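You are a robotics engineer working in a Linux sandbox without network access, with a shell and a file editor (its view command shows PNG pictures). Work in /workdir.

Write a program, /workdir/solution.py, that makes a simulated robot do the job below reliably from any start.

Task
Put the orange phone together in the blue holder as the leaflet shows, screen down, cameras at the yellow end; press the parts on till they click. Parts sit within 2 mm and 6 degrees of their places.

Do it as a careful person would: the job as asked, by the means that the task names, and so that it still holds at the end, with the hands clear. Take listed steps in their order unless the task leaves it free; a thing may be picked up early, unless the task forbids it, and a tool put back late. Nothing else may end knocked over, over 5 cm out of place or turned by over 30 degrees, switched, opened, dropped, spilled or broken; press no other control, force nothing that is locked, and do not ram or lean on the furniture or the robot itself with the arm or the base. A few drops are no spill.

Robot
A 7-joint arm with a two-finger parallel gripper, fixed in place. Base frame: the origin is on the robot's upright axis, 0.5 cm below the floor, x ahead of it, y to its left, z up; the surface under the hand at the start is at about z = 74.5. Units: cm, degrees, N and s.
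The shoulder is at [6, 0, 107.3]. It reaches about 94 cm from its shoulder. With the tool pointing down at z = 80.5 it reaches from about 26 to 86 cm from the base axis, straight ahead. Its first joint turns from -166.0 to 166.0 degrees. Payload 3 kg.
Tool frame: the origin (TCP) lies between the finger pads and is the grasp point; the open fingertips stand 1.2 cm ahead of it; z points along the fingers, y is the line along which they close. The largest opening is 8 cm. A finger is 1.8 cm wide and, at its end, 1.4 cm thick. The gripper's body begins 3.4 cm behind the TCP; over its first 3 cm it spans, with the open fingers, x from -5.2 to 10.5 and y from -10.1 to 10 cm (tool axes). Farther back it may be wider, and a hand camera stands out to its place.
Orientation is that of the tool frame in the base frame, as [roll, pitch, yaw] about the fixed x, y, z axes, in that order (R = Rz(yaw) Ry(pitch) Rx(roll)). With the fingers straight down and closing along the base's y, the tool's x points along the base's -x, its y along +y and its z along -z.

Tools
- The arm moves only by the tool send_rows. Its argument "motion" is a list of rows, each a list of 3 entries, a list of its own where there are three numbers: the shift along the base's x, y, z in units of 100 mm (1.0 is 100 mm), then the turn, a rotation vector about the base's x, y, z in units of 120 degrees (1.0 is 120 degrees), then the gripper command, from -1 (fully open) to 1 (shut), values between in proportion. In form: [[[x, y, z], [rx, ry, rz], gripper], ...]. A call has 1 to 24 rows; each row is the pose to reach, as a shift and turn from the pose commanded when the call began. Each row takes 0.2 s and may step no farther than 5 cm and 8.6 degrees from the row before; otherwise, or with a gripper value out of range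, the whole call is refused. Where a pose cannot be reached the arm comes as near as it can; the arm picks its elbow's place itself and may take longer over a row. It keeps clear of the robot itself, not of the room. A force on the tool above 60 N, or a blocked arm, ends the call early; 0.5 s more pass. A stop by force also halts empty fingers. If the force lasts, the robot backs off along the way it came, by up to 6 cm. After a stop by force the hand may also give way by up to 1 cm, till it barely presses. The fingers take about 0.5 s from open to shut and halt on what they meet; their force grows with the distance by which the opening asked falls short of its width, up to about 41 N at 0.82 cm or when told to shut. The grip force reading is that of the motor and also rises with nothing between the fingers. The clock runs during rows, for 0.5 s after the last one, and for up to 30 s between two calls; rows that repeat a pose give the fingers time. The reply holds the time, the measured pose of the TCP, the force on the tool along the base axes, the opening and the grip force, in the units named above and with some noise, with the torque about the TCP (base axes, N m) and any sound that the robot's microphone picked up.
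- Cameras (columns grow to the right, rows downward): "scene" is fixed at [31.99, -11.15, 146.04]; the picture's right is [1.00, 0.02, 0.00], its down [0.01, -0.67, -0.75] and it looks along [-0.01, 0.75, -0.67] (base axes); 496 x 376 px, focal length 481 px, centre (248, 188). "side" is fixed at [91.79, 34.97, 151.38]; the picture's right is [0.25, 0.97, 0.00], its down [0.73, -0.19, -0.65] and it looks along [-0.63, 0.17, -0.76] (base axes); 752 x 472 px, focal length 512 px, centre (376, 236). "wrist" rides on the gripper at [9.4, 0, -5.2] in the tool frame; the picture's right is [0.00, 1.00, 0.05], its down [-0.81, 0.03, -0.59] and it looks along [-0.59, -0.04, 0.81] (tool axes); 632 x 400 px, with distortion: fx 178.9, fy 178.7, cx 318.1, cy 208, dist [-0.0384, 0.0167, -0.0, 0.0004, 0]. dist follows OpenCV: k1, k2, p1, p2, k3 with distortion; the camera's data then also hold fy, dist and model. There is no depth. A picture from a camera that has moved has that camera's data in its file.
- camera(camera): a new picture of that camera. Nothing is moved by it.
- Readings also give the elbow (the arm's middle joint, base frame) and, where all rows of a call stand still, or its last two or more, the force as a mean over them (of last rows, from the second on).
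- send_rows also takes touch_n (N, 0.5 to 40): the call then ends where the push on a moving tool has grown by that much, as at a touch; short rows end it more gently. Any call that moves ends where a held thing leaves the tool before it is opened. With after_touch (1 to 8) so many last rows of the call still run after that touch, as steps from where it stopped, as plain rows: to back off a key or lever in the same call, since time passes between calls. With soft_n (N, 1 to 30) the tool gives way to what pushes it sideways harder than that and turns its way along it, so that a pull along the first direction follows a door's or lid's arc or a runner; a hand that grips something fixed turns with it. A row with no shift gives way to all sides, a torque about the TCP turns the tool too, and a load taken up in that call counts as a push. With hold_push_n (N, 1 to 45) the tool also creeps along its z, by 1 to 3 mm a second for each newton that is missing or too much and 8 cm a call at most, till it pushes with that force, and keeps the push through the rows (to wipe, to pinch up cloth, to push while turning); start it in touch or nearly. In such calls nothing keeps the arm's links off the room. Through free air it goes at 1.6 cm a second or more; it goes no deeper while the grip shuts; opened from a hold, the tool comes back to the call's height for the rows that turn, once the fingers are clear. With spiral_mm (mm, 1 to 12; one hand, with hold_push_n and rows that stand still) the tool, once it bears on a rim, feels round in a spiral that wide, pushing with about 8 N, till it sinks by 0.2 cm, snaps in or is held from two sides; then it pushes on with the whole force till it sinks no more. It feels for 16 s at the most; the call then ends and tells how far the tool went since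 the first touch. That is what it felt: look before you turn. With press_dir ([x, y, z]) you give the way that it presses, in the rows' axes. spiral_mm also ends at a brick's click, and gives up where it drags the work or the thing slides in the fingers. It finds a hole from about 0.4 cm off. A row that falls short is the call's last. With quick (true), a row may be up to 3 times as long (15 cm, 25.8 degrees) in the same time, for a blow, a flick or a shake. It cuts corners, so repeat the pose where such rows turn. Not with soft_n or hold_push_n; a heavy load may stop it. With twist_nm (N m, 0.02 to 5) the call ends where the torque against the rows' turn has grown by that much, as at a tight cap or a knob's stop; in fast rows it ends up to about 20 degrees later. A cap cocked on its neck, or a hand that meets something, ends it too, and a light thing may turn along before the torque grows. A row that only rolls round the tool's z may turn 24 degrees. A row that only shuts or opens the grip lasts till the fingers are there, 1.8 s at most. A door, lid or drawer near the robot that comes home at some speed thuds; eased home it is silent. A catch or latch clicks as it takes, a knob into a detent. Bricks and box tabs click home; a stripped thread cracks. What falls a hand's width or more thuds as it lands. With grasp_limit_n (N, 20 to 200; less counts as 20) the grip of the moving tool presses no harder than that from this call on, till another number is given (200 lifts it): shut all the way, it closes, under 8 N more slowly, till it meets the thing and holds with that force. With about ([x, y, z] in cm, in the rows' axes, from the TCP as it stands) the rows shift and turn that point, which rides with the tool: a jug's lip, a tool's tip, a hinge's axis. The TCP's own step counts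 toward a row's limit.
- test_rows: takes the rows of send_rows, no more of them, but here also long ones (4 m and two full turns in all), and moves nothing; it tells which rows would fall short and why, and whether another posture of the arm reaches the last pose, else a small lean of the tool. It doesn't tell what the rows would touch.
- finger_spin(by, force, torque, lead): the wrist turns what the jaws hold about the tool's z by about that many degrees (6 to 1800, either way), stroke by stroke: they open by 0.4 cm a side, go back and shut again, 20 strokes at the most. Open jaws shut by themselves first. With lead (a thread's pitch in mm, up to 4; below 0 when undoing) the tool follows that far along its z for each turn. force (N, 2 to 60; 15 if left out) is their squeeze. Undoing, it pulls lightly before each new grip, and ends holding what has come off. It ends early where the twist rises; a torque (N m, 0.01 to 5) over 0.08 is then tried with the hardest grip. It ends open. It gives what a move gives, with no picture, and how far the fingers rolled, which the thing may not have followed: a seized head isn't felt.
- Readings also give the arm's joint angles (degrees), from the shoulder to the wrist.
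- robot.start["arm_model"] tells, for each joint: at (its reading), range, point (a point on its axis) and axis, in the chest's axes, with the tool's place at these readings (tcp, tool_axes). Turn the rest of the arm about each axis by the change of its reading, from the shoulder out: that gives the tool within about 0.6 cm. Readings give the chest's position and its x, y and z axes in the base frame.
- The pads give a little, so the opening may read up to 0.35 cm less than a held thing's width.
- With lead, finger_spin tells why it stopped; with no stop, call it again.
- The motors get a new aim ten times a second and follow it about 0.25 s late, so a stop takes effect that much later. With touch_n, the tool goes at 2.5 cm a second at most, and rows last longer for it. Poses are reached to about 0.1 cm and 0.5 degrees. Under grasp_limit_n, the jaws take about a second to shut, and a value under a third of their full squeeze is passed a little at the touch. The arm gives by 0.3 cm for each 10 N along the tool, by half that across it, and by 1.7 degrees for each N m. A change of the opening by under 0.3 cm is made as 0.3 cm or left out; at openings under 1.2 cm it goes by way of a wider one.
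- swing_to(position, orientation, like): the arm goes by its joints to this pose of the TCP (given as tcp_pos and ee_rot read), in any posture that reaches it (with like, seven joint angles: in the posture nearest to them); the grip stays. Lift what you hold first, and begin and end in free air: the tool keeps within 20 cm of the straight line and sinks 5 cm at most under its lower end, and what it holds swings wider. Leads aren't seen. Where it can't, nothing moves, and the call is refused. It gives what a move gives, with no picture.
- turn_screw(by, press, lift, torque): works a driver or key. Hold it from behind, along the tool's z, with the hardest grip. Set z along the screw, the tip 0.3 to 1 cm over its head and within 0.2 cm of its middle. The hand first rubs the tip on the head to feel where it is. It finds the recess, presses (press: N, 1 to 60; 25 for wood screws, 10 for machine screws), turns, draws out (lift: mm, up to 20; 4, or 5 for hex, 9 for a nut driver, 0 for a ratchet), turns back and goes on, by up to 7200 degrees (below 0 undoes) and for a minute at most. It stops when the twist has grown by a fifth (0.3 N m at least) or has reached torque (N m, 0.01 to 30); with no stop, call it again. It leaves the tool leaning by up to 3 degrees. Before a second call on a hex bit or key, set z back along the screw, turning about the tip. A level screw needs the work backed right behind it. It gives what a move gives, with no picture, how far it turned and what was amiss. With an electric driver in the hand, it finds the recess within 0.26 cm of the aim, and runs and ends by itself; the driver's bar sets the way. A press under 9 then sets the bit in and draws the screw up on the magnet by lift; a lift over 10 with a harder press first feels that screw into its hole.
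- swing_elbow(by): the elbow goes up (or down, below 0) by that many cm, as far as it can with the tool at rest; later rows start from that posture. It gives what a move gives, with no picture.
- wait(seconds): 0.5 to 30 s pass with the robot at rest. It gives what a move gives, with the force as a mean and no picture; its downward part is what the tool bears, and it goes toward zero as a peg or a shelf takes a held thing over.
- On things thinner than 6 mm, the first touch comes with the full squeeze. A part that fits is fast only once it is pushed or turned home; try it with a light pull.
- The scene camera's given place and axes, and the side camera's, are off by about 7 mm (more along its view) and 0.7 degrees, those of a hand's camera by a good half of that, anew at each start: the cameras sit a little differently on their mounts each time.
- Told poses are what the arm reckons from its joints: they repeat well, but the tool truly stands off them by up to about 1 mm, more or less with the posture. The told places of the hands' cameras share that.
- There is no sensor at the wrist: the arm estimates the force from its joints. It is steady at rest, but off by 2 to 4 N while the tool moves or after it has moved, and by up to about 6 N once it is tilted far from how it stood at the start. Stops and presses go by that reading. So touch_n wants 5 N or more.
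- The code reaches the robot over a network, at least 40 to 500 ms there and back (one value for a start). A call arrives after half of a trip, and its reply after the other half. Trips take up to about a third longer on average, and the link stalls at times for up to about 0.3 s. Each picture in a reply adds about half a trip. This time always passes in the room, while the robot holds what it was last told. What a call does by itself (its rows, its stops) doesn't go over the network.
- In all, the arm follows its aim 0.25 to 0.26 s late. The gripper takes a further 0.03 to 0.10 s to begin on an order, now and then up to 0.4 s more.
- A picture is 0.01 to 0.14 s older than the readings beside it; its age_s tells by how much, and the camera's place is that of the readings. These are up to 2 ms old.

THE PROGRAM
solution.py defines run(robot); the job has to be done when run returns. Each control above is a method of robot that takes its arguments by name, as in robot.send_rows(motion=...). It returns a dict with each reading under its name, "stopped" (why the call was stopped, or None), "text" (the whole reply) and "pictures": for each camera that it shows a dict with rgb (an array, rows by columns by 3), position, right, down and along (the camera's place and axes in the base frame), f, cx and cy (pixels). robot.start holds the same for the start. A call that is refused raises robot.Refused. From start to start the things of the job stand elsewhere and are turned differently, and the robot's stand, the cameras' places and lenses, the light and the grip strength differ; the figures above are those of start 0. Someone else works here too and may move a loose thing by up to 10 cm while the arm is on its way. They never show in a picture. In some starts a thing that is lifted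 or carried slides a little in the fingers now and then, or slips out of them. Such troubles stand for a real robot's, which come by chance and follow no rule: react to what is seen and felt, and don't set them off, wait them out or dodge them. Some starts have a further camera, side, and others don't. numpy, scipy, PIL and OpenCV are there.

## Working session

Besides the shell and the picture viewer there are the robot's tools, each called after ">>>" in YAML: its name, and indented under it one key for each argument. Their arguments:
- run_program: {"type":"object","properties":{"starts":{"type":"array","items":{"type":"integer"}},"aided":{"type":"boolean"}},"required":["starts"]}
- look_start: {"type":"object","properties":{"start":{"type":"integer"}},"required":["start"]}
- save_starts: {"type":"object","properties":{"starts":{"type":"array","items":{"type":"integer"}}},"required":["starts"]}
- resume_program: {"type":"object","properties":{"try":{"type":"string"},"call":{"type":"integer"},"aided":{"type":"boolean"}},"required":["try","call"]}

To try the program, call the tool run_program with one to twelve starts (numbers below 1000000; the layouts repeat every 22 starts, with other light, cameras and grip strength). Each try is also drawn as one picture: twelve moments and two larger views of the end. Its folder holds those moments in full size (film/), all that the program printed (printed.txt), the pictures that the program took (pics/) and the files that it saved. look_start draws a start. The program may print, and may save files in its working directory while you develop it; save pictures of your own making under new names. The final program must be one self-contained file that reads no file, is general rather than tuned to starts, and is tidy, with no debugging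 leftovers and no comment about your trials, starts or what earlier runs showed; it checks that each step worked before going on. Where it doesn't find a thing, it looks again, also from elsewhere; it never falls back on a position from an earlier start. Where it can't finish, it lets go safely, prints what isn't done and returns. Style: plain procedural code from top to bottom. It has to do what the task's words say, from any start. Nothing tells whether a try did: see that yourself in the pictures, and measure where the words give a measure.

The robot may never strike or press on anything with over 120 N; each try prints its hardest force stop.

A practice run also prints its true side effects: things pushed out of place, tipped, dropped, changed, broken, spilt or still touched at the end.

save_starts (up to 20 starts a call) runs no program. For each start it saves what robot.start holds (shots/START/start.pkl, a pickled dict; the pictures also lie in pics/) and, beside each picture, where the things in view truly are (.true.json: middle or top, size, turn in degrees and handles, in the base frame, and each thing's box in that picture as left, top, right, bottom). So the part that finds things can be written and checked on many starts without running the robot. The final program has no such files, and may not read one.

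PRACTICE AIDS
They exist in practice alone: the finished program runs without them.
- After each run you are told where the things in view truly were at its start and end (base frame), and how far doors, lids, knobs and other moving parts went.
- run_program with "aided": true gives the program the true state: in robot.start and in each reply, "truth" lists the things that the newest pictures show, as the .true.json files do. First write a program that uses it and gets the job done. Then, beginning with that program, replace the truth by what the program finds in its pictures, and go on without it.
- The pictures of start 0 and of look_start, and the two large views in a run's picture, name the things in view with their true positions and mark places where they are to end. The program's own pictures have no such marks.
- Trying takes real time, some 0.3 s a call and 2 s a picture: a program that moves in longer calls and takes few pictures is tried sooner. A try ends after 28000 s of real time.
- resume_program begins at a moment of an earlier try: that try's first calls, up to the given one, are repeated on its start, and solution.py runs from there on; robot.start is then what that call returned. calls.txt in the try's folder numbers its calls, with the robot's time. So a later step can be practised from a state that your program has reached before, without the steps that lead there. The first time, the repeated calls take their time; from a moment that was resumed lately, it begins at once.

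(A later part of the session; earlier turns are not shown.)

```bash
cd /workdir && wc -l src/*.py && cat src/7_work.py
```

```text
  132 src/1_head.py
   72 src/2_parts.py
   60 src/3_geom.py
  443 src/4_vision.py
  206 src/5_motion.py
  149 src/6_setup.py
  609 src/7_work.py
 1671 total


# ---------------------------------------------------------------------------
# Looking for a part and for its seat
# ---------------------------------------------------------------------------

def seat_of(job, name):
    return job.phone @ make_pose(job.scale * np.array(PARTS[name].seat))


def miss_of(job, name, pose):
    """How far a part is from its seat: the shift in the phone's axes, and the turn."""
    miss = relative(seat_of(job, name), pose)
    return miss[:3, 3], wrap(yaw_of(miss), PARTS[name].period)


def phone_drawing(names):
    """The drawing of these parts put together."""
    return tuple(patch._replace(x=patch.x + x, y=patch.y + y, z=patch.z + z)
                 for name in names for x, y, z in [PARTS[name].seat] for patch in DRAWINGS[name])


def measure_phone(job, name):
    """Measure the phone anew around a part's seat, as it has play in the holder; give the views."""
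    views = look_closely(job, seat_of(job, name)[:3, 3], yaw_of(job.phone) + 90,
                         max(radius_of(name), 2))
    share, pose = fit(views, phone_drawing(job.mounted), job.scale, job.phone,
                      (0.1, 0.1, 0.001, 0.001, 0.001, 0.3), (3, 2, 1.5))
    if share > 0.3:
        job.phone = pose
    return views


def ground_under(job, name, pose):
    """The pose of the plane on which a part rests, whichever way up it lies."""
    return pose @ np.linalg.inv(lying(name, way_up(pose), job.scale)[0])


def explanations(job, views, name, ways, centre, tilted):
    """For each way up the best match (merit, confidence, pose) for a part near a point.

    A part is less likely to lie tilted the steeper it is, and overturned the wider it is.
    If it is overturned, it also has to stand out from what it lies on.
    """
    found = []
    for way in ways:
        merit, confidence, ground = locate(views, name, way, job.scale, centre, tilted)
        on_ground, size = lying(name, way, job.scale)
        doubt = 0.002 * tilt_of(ground)
        if way != UPRIGHT:
            standing_out = clearance(job, name, ground[None, :3, 3]) + size[2]
            doubt += 0 if 0.15 < standing_out < size[2] + 2.5 else 0.3
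            merit -= 0.02 * np.median(size)
            confidence -= PLAIN_DOUBT
        if tilt_of(ground) < 3:
            ground = level_pose(ground[:3, 3], yaw_of(ground))
        if ground[2, 3] < job.table + 0.27 * (not tilted):
            ground[2, 3] = job.table
        found.append((merit - doubt, confidence - doubt, ground @ on_ground))
    return found


def inspect(job, name, guess):
    """Look closely for a part at a place. Gives the confidence that it is there, and its pose."""
    plan, centre = plan_to_seat(job, name, guess), ground_under(job, name, guess)[:3, 3]
    heading = heading_and_lean(plan.pick)[0] if plan else bearing(job, centre)
    views = look_closely(job, centre, heading, radius_of(name))
    if not views:
        return 0, guess
    for view in views:
        rule_out(view, known_tops(job, name))
    ways = ways_to_lie(name)
    merit, confidence, pose = max(explanations(job, views, name, ways, centre, False), key=first)
    if confidence < SURE + 0.15:
        ways = [way for way in ways if way in FLAT_WAYS]
        tilted = max(explanations(job, views, name, ways, centre, True), key=first)
        if tilted[0] > merit + (0.2 if confidence > SURE else 0):
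            return tilted[1:]
    return confidence, pose


def confirm(job, name, guess):
    """The pose of a part if it is found near a guess, seen from right in front; else None."""
    for _ in range(2):
        confidence, pose = inspect(job, name, guess)
        if confidence > SURE and distance(pose, guess) < 1.2:
            return pose
        if confidence < SURE - 0.15:
            break
        guess = pose
    return None


def find(job, name):
    """The pose of a part: where it was last, or else wherever it is found on the table."""
    last = job.places.get(name, job.holder)
    spots = table_spots(job, POSTS_ABOVE_TABLE / 2)
    near = np.append(last[:2, 3], spots[0, 2])
    guesses, tried = [(1, last)], []
    for spot in [near, *sorted(spots, key=lambda spot: np.linalg.norm(spot - near)), near]:
        if guesses:
            _, guess = max(guesses, key=lambda guess: guess[0] - 0.01 * distance(guess[1], last))
            pose = confirm(job, name, guess)
            if pose is not None:
                return pose
            tried.append(guess)
        seen = sightings(job, spot, [(name, way) for way in ways_to_lie(name)],
                         known_tops(job, name) + [pose[:3, 3] for pose in tried])
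        guesses += [(confidence, pose) for confidence, _, pose in seen if confidence > 0.42]
        guesses = [guess for guess in guesses if all(distance(guess[1], t) > 1 for t in tried)]
    raise Trouble(NOT_FOUND)


# ---------------------------------------------------------------------------
# Planning how to take a part
# ---------------------------------------------------------------------------
# pick and put are poses of the hand, held is the part's pose in the hand. It takes up a width
# between the fingers, or as little as least if it was gripped askew and turns as they close.

Plan = namedtuple("Plan", "pick put held width least")


def grip_pose(y, z, lean, roll=0):
    """The hand closing along x, with the fingertips about y and their lowest edge at z."""
    pose = hand_pose((0, 0, 0), 90, (lean, roll, 0))
    rise = FINGER_HALF_WIDTH * abs(np.sin(np.radians(lean)))
    pose[:3, 3] = (0, y + np.clip(lean / 30, -0.5, 0.5), z + rise) - TIP * pose[:3, 2]
    return pose


def fingertip_pose(job, point, yaw):
    """The hand with its fingertips on a point; if it has to lean, then with their lower edge."""
    for lean in (0, *range(4, 31, 2)):
        pose = hand_pose((0, 0, 0), yaw + 90, lean * direction(yaw))
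        pose[:3, 3] = point - pose[:3, :3] @ (FINGER_HALF_WIDTH * (lean > 0), 0, TIP)
        if can_reach(job, raised(pose, -1)):
            return pose
    raise Trouble("the holder is out of reach")


def fixtures(job):
    """The holder with the phone in it, and the posts on their plates: a pose and a drawing for each."""
    posts = [(pose, [Patch(0, 0, 0.65 * edge.width, 0.75 * edge.length, 0, -0.2, GREY),
                     Patch(0, 0, edge.width + 3, edge.length + 3, 0, -1.2, GREY)])
             for name, pose in job.posts.items() for edge in DRAWINGS[name][:1]]
    return [(job.holder, DRAWINGS["holder"] + HOLDER_STOPS),
            (job.phone, phone_drawing(job.mounted)), *posts]


def other_parts(job, name):
    """The loose parts but for this one: a pose and a drawing for each."""
    return [(pose, DRAWINGS[other]) for other, pose in job.places.items()
            if other not in (name, *job.mounted)]


def height_above(job, things, points, margin=0):
    """How high points are above these things, or else above the table."""
    heights = points[..., 2] - job.table
    for pose, patches in things:
        x, y, z = np.moveaxis(apply(np.linalg.inv(pose), points) / job.scale, -1, 0)
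        for patch in patches:
            over = ((np.abs(x - patch.x) < patch.width / 2 + margin)
                    & (np.abs(y - patch.y) < patch.length / 2 + margin))
            heights = np.where(over, np.minimum(heights, job.scale * (z - patch.z)), heights)
    return heights


def clearance(job, name, points, margin=0):
    """How far a set of points stays above all that is known to be on the table, but one part."""
    return height_above(job, fixtures(job) + other_parts(job, name), points, margin).min(-1)


def underside(pose, width):
    """Points under the hand and its fingertips, as they close on something this wide."""
    tips = [(x, side * (width / 2 + y), TIP) for side in (-1, 1)
            for x in (-0.85, -0.3, 0.3, 0.85) for y in (0.1, 0.7, 1.3, 1.9)]
    return apply(pose, np.concatenate([tips, HAND_BODY]))


def plan_to_seat(job, name, pose):
    """A grip that takes a part straight to its seat, as upright as can be; None if none does."""
    if way_up(pose) != UPRIGHT:
        return None
    part, seat = PARTS[name], seat_of(job, name)
    width = job.scale * DRAWINGS[name][0].width
    grips = [grip_pose(*job.scale * np.array(part.grip), lean) for lean in range(0, 31, 2)]
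    for grip in [grip for grip in grips if can_reach(job, seat @ grip)][:3]:
        picks = [pose @ level_pose((0, 0, 0), turn) @ grip
                 for turn in range(0, 360, max(part.period, 15))]
        for pick in sorted(picks, key=lambda pick: abs(wrist_turn(job, pick))):
            if can_reach(job, pick) and clearance(job, name, underside(pick, width)) > -0.1:
                return Plan(pick, seat @ grip, np.linalg.inv(grip), width, width)
    return None


def clutter(views, points):
    """How full of edges the views are at a grid of points."""
    tones = [shades(sample(view.image, project(view, points))) for view in views]
    return sum(np.linalg.norm(edge_field(image), axis=0).mean() for image in tones)


def free_spot(job, radius):
    """The emptiest place on the table in front of the holder."""
    middle = apply(job.holder, (0, -13 - radius, -job.scale * PAD_ABOVE_TABLE))
    views = look_at(job, middle, yaw_of(job.holder) + 90, 14, 26)
    shifts = [job.holder[:3, :3] @ (x, y, 0) for x, y in product(range(-9, 10, 3), (0, -3, -6))]
    area = middle + square_grid(radius + 2, 0.2)
    return middle + min(shifts, key=lambda by: clutter(views, area + by) + np.linalg.norm(by) / 1000)


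def grip_places(job, name, way, hemmed_in):
    """Where the fingers can close on a part that lies this way up.

    Each is a turn, a distance from its middle, a height, and its width before and in the grip.
    """
    part, (_, size) = PARTS[name], lying(name, way, job.scale)
    y, z = job.scale * np.array(part.grip)
    if abs(y) > 2:
        return [(turn, along, z if way == UPRIGHT else 0.06, size[0], size[0])
                for turn in (0, 180) for along in (-y, y)]
    circular, askew = period_of(name, way) == 1, hemmed_in and max(size) < 4
    places = []
    for turn in range(0, 360, 15 if circular or askew else 90):
        width, length = size[:2] if circular else np.abs([direction(turn), direction(turn + 90)]) @ size
        off_centre = 0.4 if askew else np.clip(length / 2 - 1.2, 0, 0.3 * length)
        if width < FULL_OPENING - 1:
            places += [(turn, along, min(z, 0.06), width, min(size[:2]) if askew else width)
                       for along in {-off_centre, 0, off_centre}]
    return places


def best_leaning(job, name, pose, spot, turn, along, low, width, least):
    """The plan for one place of the fingers in which the hand leans best, and how far it is off."""
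    way, ground = way_up(pose), ground_under(job, name, pose)
    side, (_, size) = level_pose((0, 0, 0), turn), lying(name, way, job.scale)
    yaws = [bearing(job, spot) - turn] if way != UPRIGHT else [
        yaw_of(job.holder) + yaw for yaw in (0, 45, -45, 90, -90, 135, 180)]
    for cost, lean, roll in sorted(
            (abs(lean - ROLLING_LEAN * (way != UPRIGHT)) + abs(roll) * (1 + width), lean, roll)
            for lean in range(-33, 34, 3) for roll in range(-21, 22, 3)):
        slope = width / 2 * abs(np.sin(np.radians(roll)))
        height = min(low + slope, max(low, size[2] / 4) - slope)
        pick = ground @ side @ grip_pose(along, height, lean, roll)
        for yaw in yaws if can_reach(job, pick) else []:
            place, settled = level_pose(spot, yaw), side @ grip_pose(along, height, lean)
            put = place @ settled
            if can_reach(job, put) and (way != UPRIGHT or plan_to_seat(job, name, place)):
                put = raised(put, max(0, -clearance(job, name, underside(put, width))))
                return Plan(pick, put, relative(ground @ settled, pose), width, least), cost
    return None, np.inf


def plan_to_table(job, name, pose):
    """A grip that brings a part to a free spot, to be taken anew or to be rolled over there.

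    If the fingers have met something beside it, they now go where the pictures show room.
    """
    blocked, place = job.blocked, pose[:3, 3]
    views = look_closely(job, place, bearing(job, place), radius_of(name)) if blocked else []
    spot, plans = free_spot(job, job.scale * radius_of(name)), []
    for turn, along, *rest in grip_places(job, name, way_up(pose), blocked):
        plan, cost = best_leaning(job, name, pose, spot, turn, along, *rest)
        if plan:
            cost += 6 * abs(np.sign(along) + (way_up(pose) != UPRIGHT)) + 10 * (plan.width - plan.least)
            cost += 300 * max(0, -0.1 - clearance(job, name, underside(plan.pick, plan.width)))
            cost += 100 * sum(abs(pick[:3, 1] @ plan.pick[:3, 1]) > 0.95
                              and distance(pick, plan.pick) < 1.2 for pick in blocked)
            for side in (-1, 1):
                tip = square_grid(1, 0.1) + (0, side * (plan.width / 2 + 1.3), TIP)
                cost += 500 * clutter(views, apply(plan.pick, tip))
            plans.append((cost, plan))
    if not plans:
        raise Trouble("it is out of reach")
    return min(plans, key=first)[1]


def footprint(job, name):
    """Points all over the underside and the top of the box round a part."""
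    x, y, z = job.scale * size_of(name)
    return np.array(list(product(*(np.linspace(-a / 2, a / 2, int(3 * a) + 2) for a in (x, y)), (0, z))))


def swung_to(job, pose, points):
    """The hand's poses over these points, if it goes there without turning its wrist."""
    turns = bearing(job, points) - bearing(job, pose[:3, 3])
    poses = np.tile(pose, (len(points), 1, 1))
    poses[:, :3, :3] = Rotation.from_euler("z", turns[:, None], True).as_matrix() @ pose[:3, :3]
    poses[:, :2, 3] = points[:, :2]
    return poses


def summed_risk(risk, start):
    """For each cell of a map the least risk that adds up on a way there from the start cell."""
    total = np.full(risk.shape, np.inf)
    total.flat[start] = 0
    cross = cv2.getStructuringElement(cv2.MORPH_CROSS, (3, 3))
    for _ in range(2 * len(risk)):
        total = np.minimum.reduce([total, cv2.erode(total, cross) + risk,
                                   cv2.erode(total, None) + 1.41 * risk])
    return total


def way_back(total, cell):
    """The cells that lead from one cell to the start of a map of summed risk."""
    neighbours = np.add.outer(len(total) * np.arange(-1, 2), np.arange(-1, 2)).ravel()
    cells = [cell]
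    while total.flat[cells[-1]] > 0:
        cells.append(min((cells[-1] + neighbours) % total.size, key=total.item))
    return cells


def safest_route(job, name, plan):
    """Hand poses that carry a part low, and round the other things rather than over them.

    The hand goes out to a free spot, turns there, and goes on to where it puts the part.
    """
    cell, held = 0.5, apply(plan.held, footprint(job, name))
    grid = square_grid(35, cell) + (*(plan.pick + plan.put)[:2, 3] / 2, job.table + 0.55)
    danger = (2.5 / radius_of(name) * (height_above(job, fixtures(job), grid, 0.7) < 0)
              + 8 * (height_above(job, other_parts(job, name), grid, 0.7) < 0))
    danger += cv2.GaussianBlur(danger, (0, 0), 2)
    points, risks = grid.reshape(-1, 3), []
    for pose in [plan.pick] + path(job, plan.pick, plan.put, np.inf):
        shadow = np.zeros((61, 61), np.uint8)
        columns, rows, _ = 30 + np.int32(np.round(pose[:3, :3] @ held.T / cell))
        shadow[rows, columns] = 1
        poses = swung_to(job, pose, points)
        barred = np.maximum(1.5 - leaflet_gap(job, poses), overreach(job, poses)).clip(0)
        risks.append(1 + cv2.dilate(danger, shadow) + 300 * barred.reshape(danger.shape))
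    ends = plan.pick, plan.put
    totals = [summed_risk(risk, np.linalg.norm(points - end[:3, 3], axis=1).argmin())
              for risk, end in zip((risks[0], risks[-1]), ends)]
    turning_spot = (sum(totals) + sum(risks)).argmin()
    out, back = ([end, *swung_to(job, end, points[way_back(total, turning_spot)[::3][::-1]])]
                 for total, end in zip(totals, ends))
    poses = out + path(job, out[-1], back[-1], 3) + back[-2::-1]
    levels = []
    for pose in poses:
        lowest = np.concatenate([underside(pose, plan.width), apply(pose, held)])
        levels.append(pose[2, 3] + max(0.8 - clearance(job, name, lowest, 0.7),
                                       job.table + 2.9 - lowest[:, 2].min()))
    levels = ndimage.grey_dilation(levels, structure=(-6, -4, -2, 0, 0, 0, 0, 0, -2, -4, -6))
    return [raised(pose, level - pose[2, 3]) for pose, level in zip(poses, levels)]


# ---------------------------------------------------------------------------
# Handling a part
# ---------------------------------------------------------------------------

def take(job, plan):
    """Grip a part. Gives the plan, corrected by where the fingers have really got it."""
    job.opening = plan.width + 1.0
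    travel(job, plan.pick)
    move(job, raised(plan.pick, 1.0), step=0.5, touch_n=10)
    for gap in (1.0, 0.35):
        job.opening, short = plan.width + gap, 0
        if feel_down(job, plan.pick) and feel_down(job, plan.pick):
            short = max(job.pose[2, 3] - plan.pick[2, 3], 0)
            shift(job, (0, 0, 0.15), (0, 0, 0.3))
        if short < 0.2:
            break
        move(job, raised(plan.pick, short + 0.8))
    else:
        job.blocked.append(plan.pick)
        raise Trouble("the fingers met something beside it")
    settle(job, raised(plan.pick, short), (0.1, 0.1, 0.04))
    job.holding, job.blocked = plan, []
    set_opening(job, max(plan.least - 1.2, 0))
    error = make_pose(relative(plan.pick, job.pose)[:3, 3] * (1, 0, 1))
    return plan._replace(put=plan.put @ error, held=relative(error, plan.held))


def wiggle(job, radius):
    """Bear down lightly and circle, so that what is under the fingers finds its way in."""
    down = np.array([0, 0, -0.25])
    shift(job, *(down + radius * direction(angle) for angle in range(0, 541, 30)), down, down / 2)


def put_in(job, name, plan):
    """Lower a part into its seat, as far as the fingers can go."""
    lift = job.scale * PARTS[name].lift
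    move(job, raised(plan.put, 0.7), step=1.0, rest=1)
    settle(job, raised(plan.put, 0.7), (0.03, 0.03, 0.1))
    if not feel_down(job, raised(plan.put, lift or 0.27)):
        settle(job, raised(plan.put, lift or 0.27))
        if not lift:
            feel_down(job, raised(plan.put, -0.2))
    for radius in (0.15, 0.25, 0.4):
        if job.pose[2, 3] > plan.put[2, 3] + max(lift + 0.15, 0.22) and not job.clicks:
            wiggle(job, radius)


def put_down(job, plan):
    """Lower a part onto the table."""
    move(job, raised(plan.put, 1.0), step=0.5, touch_n=10)
    feel_down(job, raised(plan.put, -0.6))


def roll_over(job, name, plan):
    """Lay the hand back so that the part in it turns by a quarter or more, and lower it."""
    heading, _ = heading_and_lean(plan.put)
    corners = apply(plan.held, footprint(job, name))
    upside_down = way_up(plan.put @ plan.held) == UPSIDE_DOWN
    poses = []
    for angle in range(4, 113 if upside_down else 83, 6):
        pose = make_pose(turn=angle * direction(heading + 90)) @ plan.put
        pose[:3, 3] = plan.put[:3, 3]
        hand, part = (clearance(job, name, points, 0.7)
                      for points in (underside(pose, plan.width), apply(pose, corners)))
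        if angle < 90 or part < hand + 1:
            poses.append(raised(pose, -min(hand, part)))
    follow(job, [raised(pose, 2) for pose in poses])
    feel_down(job, poses[-1])


def let_go(job):
    """Open the fingers bit by bit until they pinch nothing, and draw the hand up."""
    job.holding = None
    for _ in range(3):
        set_opening(job, 1.15 * job.reading["opening"] + 0.38)
        if job.reading["grasp_force"] < 6:
            break
    if tilt_of(job.pose) > 45:
        job.opening = FULL_OPENING
        move(job, job.pose @ make_pose((1, 0, -7)), step=0.7)
    move(job, above_parts(job, raised(job.pose, 1)), step=0.7)


def carry(job, name, pose):
    """Bring a part to its seat (True), or else to a place from where it can go there (False)."""
    direct = None if job.blocked else plan_to_seat(job, name, pose)
    plan = direct or plan_to_table(job, name, pose)
    job.clicks = 0
    try:
        plan = take(job, plan)
        route = safest_route(job, name, plan)
        if not follow(job, path(job, job.pose, route[0], 0.7) + route + route[-1:]):
            raise Trouble("the hand was stopped on its way")
        if direct:
            put_in(job, name, plan)
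        elif way_up(pose) != UPRIGHT and plan.put[2, 0] < -0.33:
            roll_over(job, name, plan)
        else:
            put_down(job, plan)
    except Trouble:
        if job.holding:
            feel_down(job, raised(job.pose, -10))
        raise
    finally:
        pose = job.pose @ plan.held
        job.places[name] = raised(pose, -max(0, clearance(job, name, pose[None, :3, 3]) - 0.2))
        let_go(job)
    return direct is not None


def touch(job, place, press):
    """Set the fingertips on a part that lies at a place. Gives how much higher than that it is."""
    *spot, opening = job.scale * np.array(press)
    pose = fingertip_pose(job, apply(place, spot), yaw_of(job.phone))
    job.opening = opening
    travel(job, pose)
    move(job, raised(pose, 0.8), step=0.5, touch_n=10)
    for _ in range(2):
        if job.pose[2, 3] > pose[2, 3] + 0.15:
            feel_down(job, raised(pose, -0.5))
    return job.pose[2, 3] - pose[2, 3]


def push(job, force):
    """Press down harder and harder, to just past a click or to this force, and ease off.

    Gives how far the fingertips sank.
    """
    clicks, height, total = job.clicks, job.pose[2, 3], np.zeros(3)
    down = -0.3 * direction(bearing(job, job.pose[:3, 3])) - (0, 0, 1)
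    for _ in range(14):
        felt, clicked = np.array(job.reading["contact_force"]), job.clicks > clicks
        step = np.clip((force - felt[2]) / 30, 0.2, 0.5) * down + 0.008 * felt * (1, 1, 0)
        shift(job, step / 2, step)
        total += step
        if clicked or job.reading["contact_force"][2] > force or job.reading["stopped"]:
            break
    sunk = height - job.pose[2, 3]
    if not job.reading["stopped"]:
        shift(job, *np.outer((-0.3, -0.6, -1, -1), total))
    return sunk


def nudge(job, name, pose):
    """Slide and turn a part that lies just off its seat into it, lightly under the fingertips."""
    seat, ((x, y, z), turn) = seat_of(job, name), miss_of(job, name, pose)
    *spot, job.opening = job.scale * np.array(PARTS[name].presses[-1])
    end = fingertip_pose(job, apply(seat, spot), yaw_of(job.phone))
    turn -= np.clip(turn, -1.2 / radius_of(name), 1.2 / radius_of(name))
    start = seat @ level_pose((x, y, max(z - 0.2, 0)), turn) @ relative(seat, end)
    travel(job, start)
    move(job, raised(start, 0.5), step=0.5, touch_n=10)
    settle(job, raised(start, 0.5))
    follow(job, [raised(pose, -0.05) for pose in [start] * 2 + path(job, start, end, 0.05) + [end]])
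    if job.pose[2, 3] > end[2, 3] + 0.18 and not job.clicks:
        wiggle(job, 0.2)
    move(job, above_parts(job, job.pose), step=0.7)


def lies_within(job, name, pose, shift_limit, turn_limit):
    miss, turn = miss_of(job, name, pose)
    return way_up(pose) == UPRIGHT and np.hypot(*miss[:2]) < shift_limit and abs(turn) < turn_limit


def straighten(job, name):
    """See that a part lies true before it is pressed: its catch would also hold it askew."""
    for _ in range(2):
        views = [] if job.clicks or not PARTS[name].catch else measure_phone(job, name)
        if not views:
            return
        _, confidence, pose = locate(views, name, UPRIGHT, job.scale, seat_of(job, name)[:3, 3], False)
        if confidence < SURE or lies_within(job, name, pose, *TRUE_ENOUGH):
            return
        if not lies_within(job, name, pose, *NEAR_ENOUGH_TO_NUDGE):
            raise Trouble("it lies beside its seat")
        nudge(job, name, pose)


def is_seen_in_seat(job, name):
    return lies_within(job, name, find(job, name), 0.25, 3)


def press_home(job, name):
    """Press a part that lies in its seat, and make sure that it is home."""
    part = PARTS[name]
    for press in part.presses:
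        height = touch(job, seat_of(job, name), press)
        seated = -0.25 < height < 0.3
        if seated:
            height -= push(job, FIRM_PUSH if part.catch else LIGHT_PUSH)
        move(job, above_parts(job, job.pose), step=0.7)
        if not seated or (height > 0.12 and not part.catch):
            raise Trouble("it does not lie in its seat")
    if part.catch and not job.clicks:
        raise Trouble("it did not click")
    if not part.catch and not is_seen_in_seat(job, name):
        raise Trouble("it lies beside its seat")


def close_catches(job):
    """Where a catch has popped open, press the parts again, the latest first, until all hold."""
    caught = [name for name in job.mounted if PARTS[name].catch]
    for name in caught[-1:] * 3 + caught[::-1]:
        if job.catches >= len(caught):
            return
        touch(job, seat_of(job, name), PARTS[name].presses[-1])
        push(job, FIRM_PUSH)
        move(job, above_parts(job, job.pose), step=0.7)


def mount(job, name):
    """Get a part into its seat and press it home."""
    nudged, troubles = False, []
    for _ in range(14):
        try:
            if job.mounted:
                measure_phone(job, name)
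            job.places[name] = pose = find(job, name)
            nudged = (lies_within(job, name, pose, *NEAR_ENOUGH_TO_NUDGE)
                      and (job.clicks or not nudged))
            if nudged:
                nudge(job, name, pose)
            elif not carry(job, name, pose):
                continue
            straighten(job, name)
            press_home(job, name)
            job.mounted.append(name)
            job.clicks = 0
            return
        except Trouble as trouble:
            print(f"{name}: {trouble}")
            troubles.append(str(trouble))
            if troubles.count(NOT_FOUND) == 2:
                break
    raise Trouble(f"the {name} could not be put in")


def assemble(job):
    """Put the parts in, in the order of the leaflet."""
    for name in PARTS:
        if name == "battery" and not is_seen_in_seat(job, "flex strip"):
            job.mounted.remove("flex strip")
            mount(job, "flex strip")
        mount(job, name)
        if name == "screen frame":
            job.phone = calibrate(job, name, job.phone)
        close_catches(job)
    if job.catches < sum(part.catch for part in PARTS.values()):
        raise Trouble("a catch has popped open and did not take again")


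def run(robot):
    job = begin(robot)
    try:
        find_holder(job)
        find_leaflet(job)
        feel_holder(job)
        job.phone = job.holder = calibrate(job, "holder", job.holder)
        survey(job)
        assemble(job)
    except (Trouble, robot.Refused) as trouble:
        missing = [name for name in PARTS if name not in job.mounted]
        print(f"Not done: {trouble}. Parts not in the phone: {', '.join(missing) or 'none'}.")
    move(job, raised(job.pose, 10))
```

```bash
cd /workdir && cat src/2_parts.py src/3_geom.py src/5_motion.py
```

```text
# ---------------------------------------------------------------------------
# How they go together
# ---------------------------------------------------------------------------
# The parts in the order of the leaflet, at nominal size.
#   seat     its place in the phone
#   period   the turn after which it is the same again
#   grip     y and z of the fingertips on it; they always close across the phone
#   lift     how far above the seat it is let go, where neighbours are under the fingers
#   presses  x, y and z of the spots at which it is pressed home, and the opening for that
#   catch    whether it clicks; the others just lie in their seats

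Part = namedtuple("Part", "seat period grip lift presses catch", defaults=(True,))

PARTS = {
    "screen frame": Part((0, 0, 0), 360, (-0.6, 0), 0, [(0, -0.6, 0.4, 0)], False),
    "charge board": Part((0, -5.35, 0.4), 360, (0, 0), 0.14, [(0, 0, 0.34, 1.5)]),
    "main board": Part((0, 4.25, 0.4), 360, (-1.0, 0), 0, [(0, 0, 0.38, 0)]),
    "flex strip": Part((0, -1.125, 0.4), 180, (3.5, 0.42), 0,
                       [(0, -3.65, 0.73, 0), (0, 3.65, 0.73, 0)], False),
    "earpiece": Part((1.68, 5.47, 0.64), 180, (0, 0.12), 0, [(0, 0, 0.46, 0)]),
    "memory module": Part((1.415, 3.75, 0.64), 180, (0.1, 0.1), 0, [(0, 0.1, 0.4, 0)]),
    "heat spreader": Part((-1.11, 3.75, 0.64), 180, (0.1, 0.03), 0.4, [(0, 0.1, 0.33, 0)]),
    "large camera": Part((-1.72, 5.47, 0.64), 90, (0.1, 0.13), 0, [(-0.1, 0, 0.6, 0)]),
    "small camera": Part((-0.15, 5.47, 0.64), 90, (0.1, 0.16), 0.47, [(0.4, 0, 0.6, 0)]),
    "loudspeaker": Part((1.56, -5.63, 0.64), 180, (-0.4, 0.2), 0.17, [(0.3, -0.15, 0.52, 0)]),
    "vibration motor": Part((-1.525, -5.62, 0.64), 1, (-0.4, 0.16), 0.21, [(-0.35, -0.2, 0.45, 0)]),
    "battery": Part((0, -1.1, 0.5), 360, (0, 0.08), 0,     # the loose strip under it is pressed first
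                    [(0, -3.67, 0.63, 0), (0, 3.63, 0.63, 0), (0, 0, 0.56, 0)]),
    "charging coil": Part((0, -1.1, 0.75), 180, (0, 0.04), 0, [(0, 0, 0.44, 0)]),
    "back shell": Part((0, 0, 0.3), 360, (-0.6, 0.2), 0, [(0, 0, 1.15, 0)]),
    "fingerprint reader": Part((0, 2.58, 1.33), 1, (0, 0.12), 0, [(0, 0, 0.42, 0)]),
    "lens cover": Part((-0.97, 5.52, 1.33), 180, (0, 0.12), 0, [(0, 0, 0.44, 0)]),
}

# The ways in which a part can lie, each as the turn that takes it there.
UPRIGHT, UPSIDE_DOWN = FLAT_WAYS = (0, 0, 0), (180, 0, 0)
WAYS_UP = (*FLAT_WAYS, (90, 0, 0), (0, 90, 0), (-90, 0, 0), (0, -90, 0))

# ---------------------------------------------------------------------------
# The robot and the workplace
# ---------------------------------------------------------------------------

TIP = 1.2                   # the fingertips stand this far ahead of the tool's origin
FINGER_HALF_WIDTH = 0.9
FULL_OPENING = 8.0

HAND_CORNERS = np.array([(x, side * y, z) for side in (-1, 1) for x, y, z in (
    (0.9, 5.4, TIP), (-0.9, 5.4, TIP), (2.2, 10.1, -3.4), (-2.2, 10.1, -3.4),
    (-5.2, 3, -3.4), (11.5, 2.5, -3.4), (13.5, 2.5, -6))])
HAND_BODY = np.array([*product(range(-2, 3), range(-10, 11), [-3.2]),
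                      *product((-5.4, -4.2, -3), range(-2, 3), [-4.1]),
                      *product(range(3, 13), range(-2, 3), [-4.9]),
                      *product([-6], range(-4, 5), range(-28, -11))])
HAND_LENGTH, WRIST_OFFSET = 21.0, 8.8
ARM_SPAN = (30, 71.0)       # from shoulder to wrist, short of fully bent and fully stretched
WRIST_RANGE = (-112, 202)
ROLLING_LEAN = 27           # as far as the hand can lean toward its camera over the table
LEAFLET_HALF_WIDTH = 27
SURE = 0.6                  # the confidence from which a close look counts as having found a part
PLAIN_DOUBT = 0.12          # taken off it for the plain faces, which other things resemble
TRUE_ENOUGH, NEAR_ENOUGH_TO_NUDGE = (0.16, 3.5), (0.6, 15)      # shift and turn from the seat
FIRM_PUSH, LIGHT_PUSH = 48, 28
TABLE_HEIGHT = 74.3         # roughly; the true height is felt
PAD_ABOVE_TABLE = 2.24      # the holder's pad
POSTS_ABOVE_TABLE = 1.55    # the posts on which the parts are laid out

NOT_FOUND = "it was not found"


class Trouble(Exception):
    """A step did not work."""


# ---------------------------------------------------------------------------
# Geometry
# ---------------------------------------------------------------------------

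def make_pose(position=(0, 0, 0), turn=(0, 0, 0)):
    """The pose at this position, turned by this rotation vector."""
    pose = np.eye(4)
    pose[:3, :3] = Rotation.from_rotvec(np.radians(turn)).as_matrix()
    pose[:3, 3] = position
    return pose


def level_pose(position, yaw=0):
    return make_pose(position, (0, 0, yaw))


def raised(pose, height):
    return make_pose((0, 0, height)) @ pose


def apply(pose, points):
    return np.asarray(points, float) @ pose[:3, :3].T + pose[:3, 3]


def relative(base, pose):
    return np.linalg.inv(base) @ pose


def distance(pose, other):
    return np.linalg.norm(pose[:3, 3] - other[:3, 3])


def turn_between(start, end):
    return np.degrees(Rotation.from_matrix(end[:3, :3] @ start[:3, :3].T).as_rotvec())


def yaw_of(pose):
    return np.degrees(np.arctan2(pose[1, 0], pose[0, 0]))


def tilt_of(pose):
    return np.degrees(np.arccos(min(1, abs(pose[2, 2]))))


def wrap(angle, period=360):
    return (angle + period / 2) % period - period / 2


def direction(yaw):
    return np.array([np.cos(np.radians(yaw)), np.sin(np.radians(yaw)), 0])


def unit(vectors):
    return vectors / (np.linalg.norm(vectors, axis=-1, keepdims=True) + 1e-9)


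def first(items):
    return items[0]


# ---------------------------------------------------------------------------
# Moving the hand
# ---------------------------------------------------------------------------

def tool_pose(reading):
    pose = make_pose(reading["tcp_pos"])
    pose[:3, :3] = Rotation.from_euler("xyz", reading["ee_rot"], degrees=True).as_matrix()
    return pose


def hand_pose(position, heading, lean=(0, 0, 0)):
    """The fingers point down and the camera looks toward heading; then the hand leans."""
    return make_pose(position, lean) @ level_pose((0, 0, 0), heading) @ np.diag([-1, 1, -1, 1])


def heading_and_lean(pose):
    lean = unit(np.cross((0, 0, -1), pose[:3, 2])) * tilt_of(pose)
    return yaw_of(make_pose(turn=-lean) @ pose) + 180, lean


def bearing(job, position):
    offset = position - job.shoulder
    return np.degrees(np.arctan2(offset[..., 1], offset[..., 0]))


def wrist_turn(job, pose):
    """The hand's heading, counted from the way that the arm points."""
    middle = np.mean(WRIST_RANGE)
    return wrap(heading_and_lean(pose)[0] - bearing(job, pose[:3, 3]) - middle) + middle


def outward_lean(job, position, angle):
    return direction(bearing(job, position) - 90) * angle


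def leaflet_gap(job, pose):
    """How far the hand stays from the leaflet; for one pose or an array of them."""
    if job.leaflet is None:
        return np.inf
    local = relative(job.leaflet, pose)
    x, _, z = np.moveaxis(local[..., :3, :3] @ HAND_CORNERS.T + local[..., :3, 3:], -2, 0)
    return np.maximum(z, np.abs(x) - LEAFLET_HALF_WIDTH).min(-1)


def stretch(job, pose):
    """The distance from the shoulder to the wrist; for one pose or an array of them."""
    axis = pose[..., :3, 2]
    flange = pose[..., :3, 3] - HAND_LENGTH * axis - job.shoulder
    across = np.linalg.norm(np.cross(flange, axis), axis=-1)
    return np.hypot((flange * axis).sum(-1), across - WRIST_OFFSET)


def overreach(job, pose):
    """By how much a pose is too far for the arm or too near; for one pose or an array of them.

    The wrist bends back only so far, so a hand that leans outward can't come as near.
    """
    outward = (unit((pose[..., :3, 3] - job.shoulder)[..., :2]) * pose[..., :2, 2]).sum(-1)
    span, least = stretch(job, pose), np.maximum(ARM_SPAN[0], 9 + np.degrees(np.arcsin(outward)))
    return np.maximum(span - ARM_SPAN[1], least - span)


def can_reach(job, pose):
    return (overreach(job, pose) < 0 and leaflet_gap(job, pose) > 1.0
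            and WRIST_RANGE[0] < wrist_turn(job, pose) < WRIST_RANGE[1])


def path(job, start, end, step):
    """Poses from start to end, a row apart; the wrist turns the way that it has room for."""
    (heading, lean), (last_heading, last_lean) = heading_and_lean(start), heading_and_lean(end)
    shift, tip = end[:3, 3] - start[:3, 3], last_lean - lean
    turn = (wrist_turn(job, end) - wrist_turn(job, start)
            + wrap(bearing(job, end[:3, 3]) - bearing(job, start[:3, 3])))
    count = int(max(np.linalg.norm(shift) / step, (abs(turn) + np.linalg.norm(tip)) / 7.5)) + 1
    return [hand_pose(start[:3, 3] + share * shift, heading + share * turn, lean + share * tip)
            for share in np.arange(1, count + 1) / count]


def listen(job, reply):
    """Count the catches that click shut, and those that pop open again."""
    clicks = reply["text"].count("snap") + reply["text"].count("click")
    job.clicks += clicks
    job.catches += clicks - reply["text"].count("pop")
    return reply


def send(job, steps, **options):
    """Run rows, each given as (shift, turn) from the present aim."""
    grip = 1 - 2 * min(job.opening / FULL_OPENING, 1)
    rows = [[list(np.divide(shift, 10)), list(np.divide(turn, 120)), grip] for shift, turn in steps]
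    job.reading = job.robot.send_rows(motion=rows, **options)
    job.pose = tool_pose(job.reading)
    listen(job, job.reading)
    held = job.holding
    if held and not held.least - 0.35 < job.reading["opening"] < held.width + 0.2:
        job.holding = None
        raise Trouble("it is not in the fingers")


def follow(job, poses, **options):
    """Go through these poses, a row for each. False if something stopped the hand."""
    for start in range(0, len(poses), 20):
        send(job, [(pose[:3, 3] - job.pose[:3, 3], turn_between(job.pose, pose))
                   for pose in path(job, job.pose, poses[start], 4) + poses[start + 1:start + 20]],
             **options)
        if job.reading["stopped"] or "out of reach" in job.reading["text"]:
            return False
    return True


def move(job, target, step=3.0, rest=0, **options):
    """Go straight to a pose. False if something stopped the hand."""
    return follow(job, path(job, job.pose, target, step) + [target] * rest, **options)


def settle(job, target, tolerance=(0.03, 0.03, 0.06)):
    """Take out the error that the friction in the joints leaves after a move."""
    for _ in range(4):
        if (np.all(np.abs(target[:3, 3] - job.pose[:3, 3]) < tolerance)
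                or not move(job, target, rest=1)):
            return


def shift(job, *shifts):
    """Shift the aim by each of these in turn, all counted from where it is now."""
    send(job, [(step, np.zeros(3)) for step in shifts])


def above_parts(job, pose):
    """The pose, raised if need be until the hand clears everything on the table."""
    return raised(pose, max(0, job.clear_height - apply(pose, HAND_CORNERS)[:, 2].min()))


def travel(job, target):
    """Go to above a pose at a height that clears the parts, and round the leaflet if need be."""
    start, end = above_parts(job, job.pose), above_parts(job, target)
    needed = min(leaflet_gap(job, start), leaflet_gap(job, end), 2.0) - 0.2
    stops = [start, end]
    for detour in (4, 8, 14, 20):
        if all(leaflet_gap(job, pose) > needed and stretch(job, pose) < ARM_SPAN[1] + 0.3
               for a, b in zip(stops, stops[1:]) for pose in path(job, a, b, 2.0)):
            break
        stops = [start, *(make_pose(-detour * direction(bearing(job, pose[:3, 3]))) @ pose
                          for pose in (start, end)), end]
    for stop in stops:
        if not np.allclose(stop[:3], job.pose[:3], rtol=0, atol=(0.02, 0.02, 0.02, 0.3)):
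            if not move(job, stop, step=1.0 if stop is start else 3.0, rest=1):
                raise Trouble("the hand was stopped on its way")


def set_opening(job, opening):
    job.opening = opening
    shift(job, np.zeros(3), np.zeros(3))


def feel_down(job, target):
    """Go down to a pose, or until the hand touches something. True at a touch."""
    return not move(job, target, step=0.15, touch_n=7)


def take_view(job):
    """A picture of the wrist camera, with the fingers marked as in the way."""
    reply = listen(job, job.robot.camera(camera="wrist"))
    view = make_view(reply["pictures"]["wrist"], job.correction)
    view.image *= job.white_balance
    half = job.reading["opening"] / 2
    for side in (-1, 1):
        hide_box(view, job.pose, (-1, side * (half - 0.1), -4), (1, side * (half + 1.5), TIP + 0.1))
    hide_box(view, job.pose, (-3, -12, -5), (3, 12, -1.8))
    return view


def viewpoint(job, point, heading, back, height, aside):
    """The hand pose that has the camera behind, above and beside a point; None if out of reach."""
    offset = aside * direction(heading + 90) - back * direction(heading) + (0, 0, height)
    for angle in range(0, 41, 4):
        lean = outward_lean(job, point, angle)
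        pose = hand_pose((0, 0, 0), heading, lean)
        pose[:3, 3] = apply(make_pose(point, lean / 2), offset) - pose[:3, :3] @ job.camera
        pose = above_parts(job, pose)
        if can_reach(job, pose):
            return pose
    return None


def look_at(job, point, heading, back, height, asides=(0,)):
    """Take views of a point, from as near to the wanted heading as the arm can."""
    job.opening = FULL_OPENING
    for further, turn in product((0, 4, 8), sorted(range(-165, 181, 15), key=abs)):
        poses = [viewpoint(job, point, heading + turn, back + further, height + further, aside)
                 for aside in asides]
        if all(pose is not None for pose in poses):
            views = []
            for pose in poses:
                travel(job, pose)
                views.append(take_view(job))
            return views
    return []


def look_closely(job, point, heading, radius):
    """Two views from the left and the right that show everything within radius of a point."""
    aside = 2.8 + 0.15 * radius
    return look_at(job, point, heading, 2.5 + 0.85 * radius, 8 + 0.5 * radius, (-aside, aside))
```

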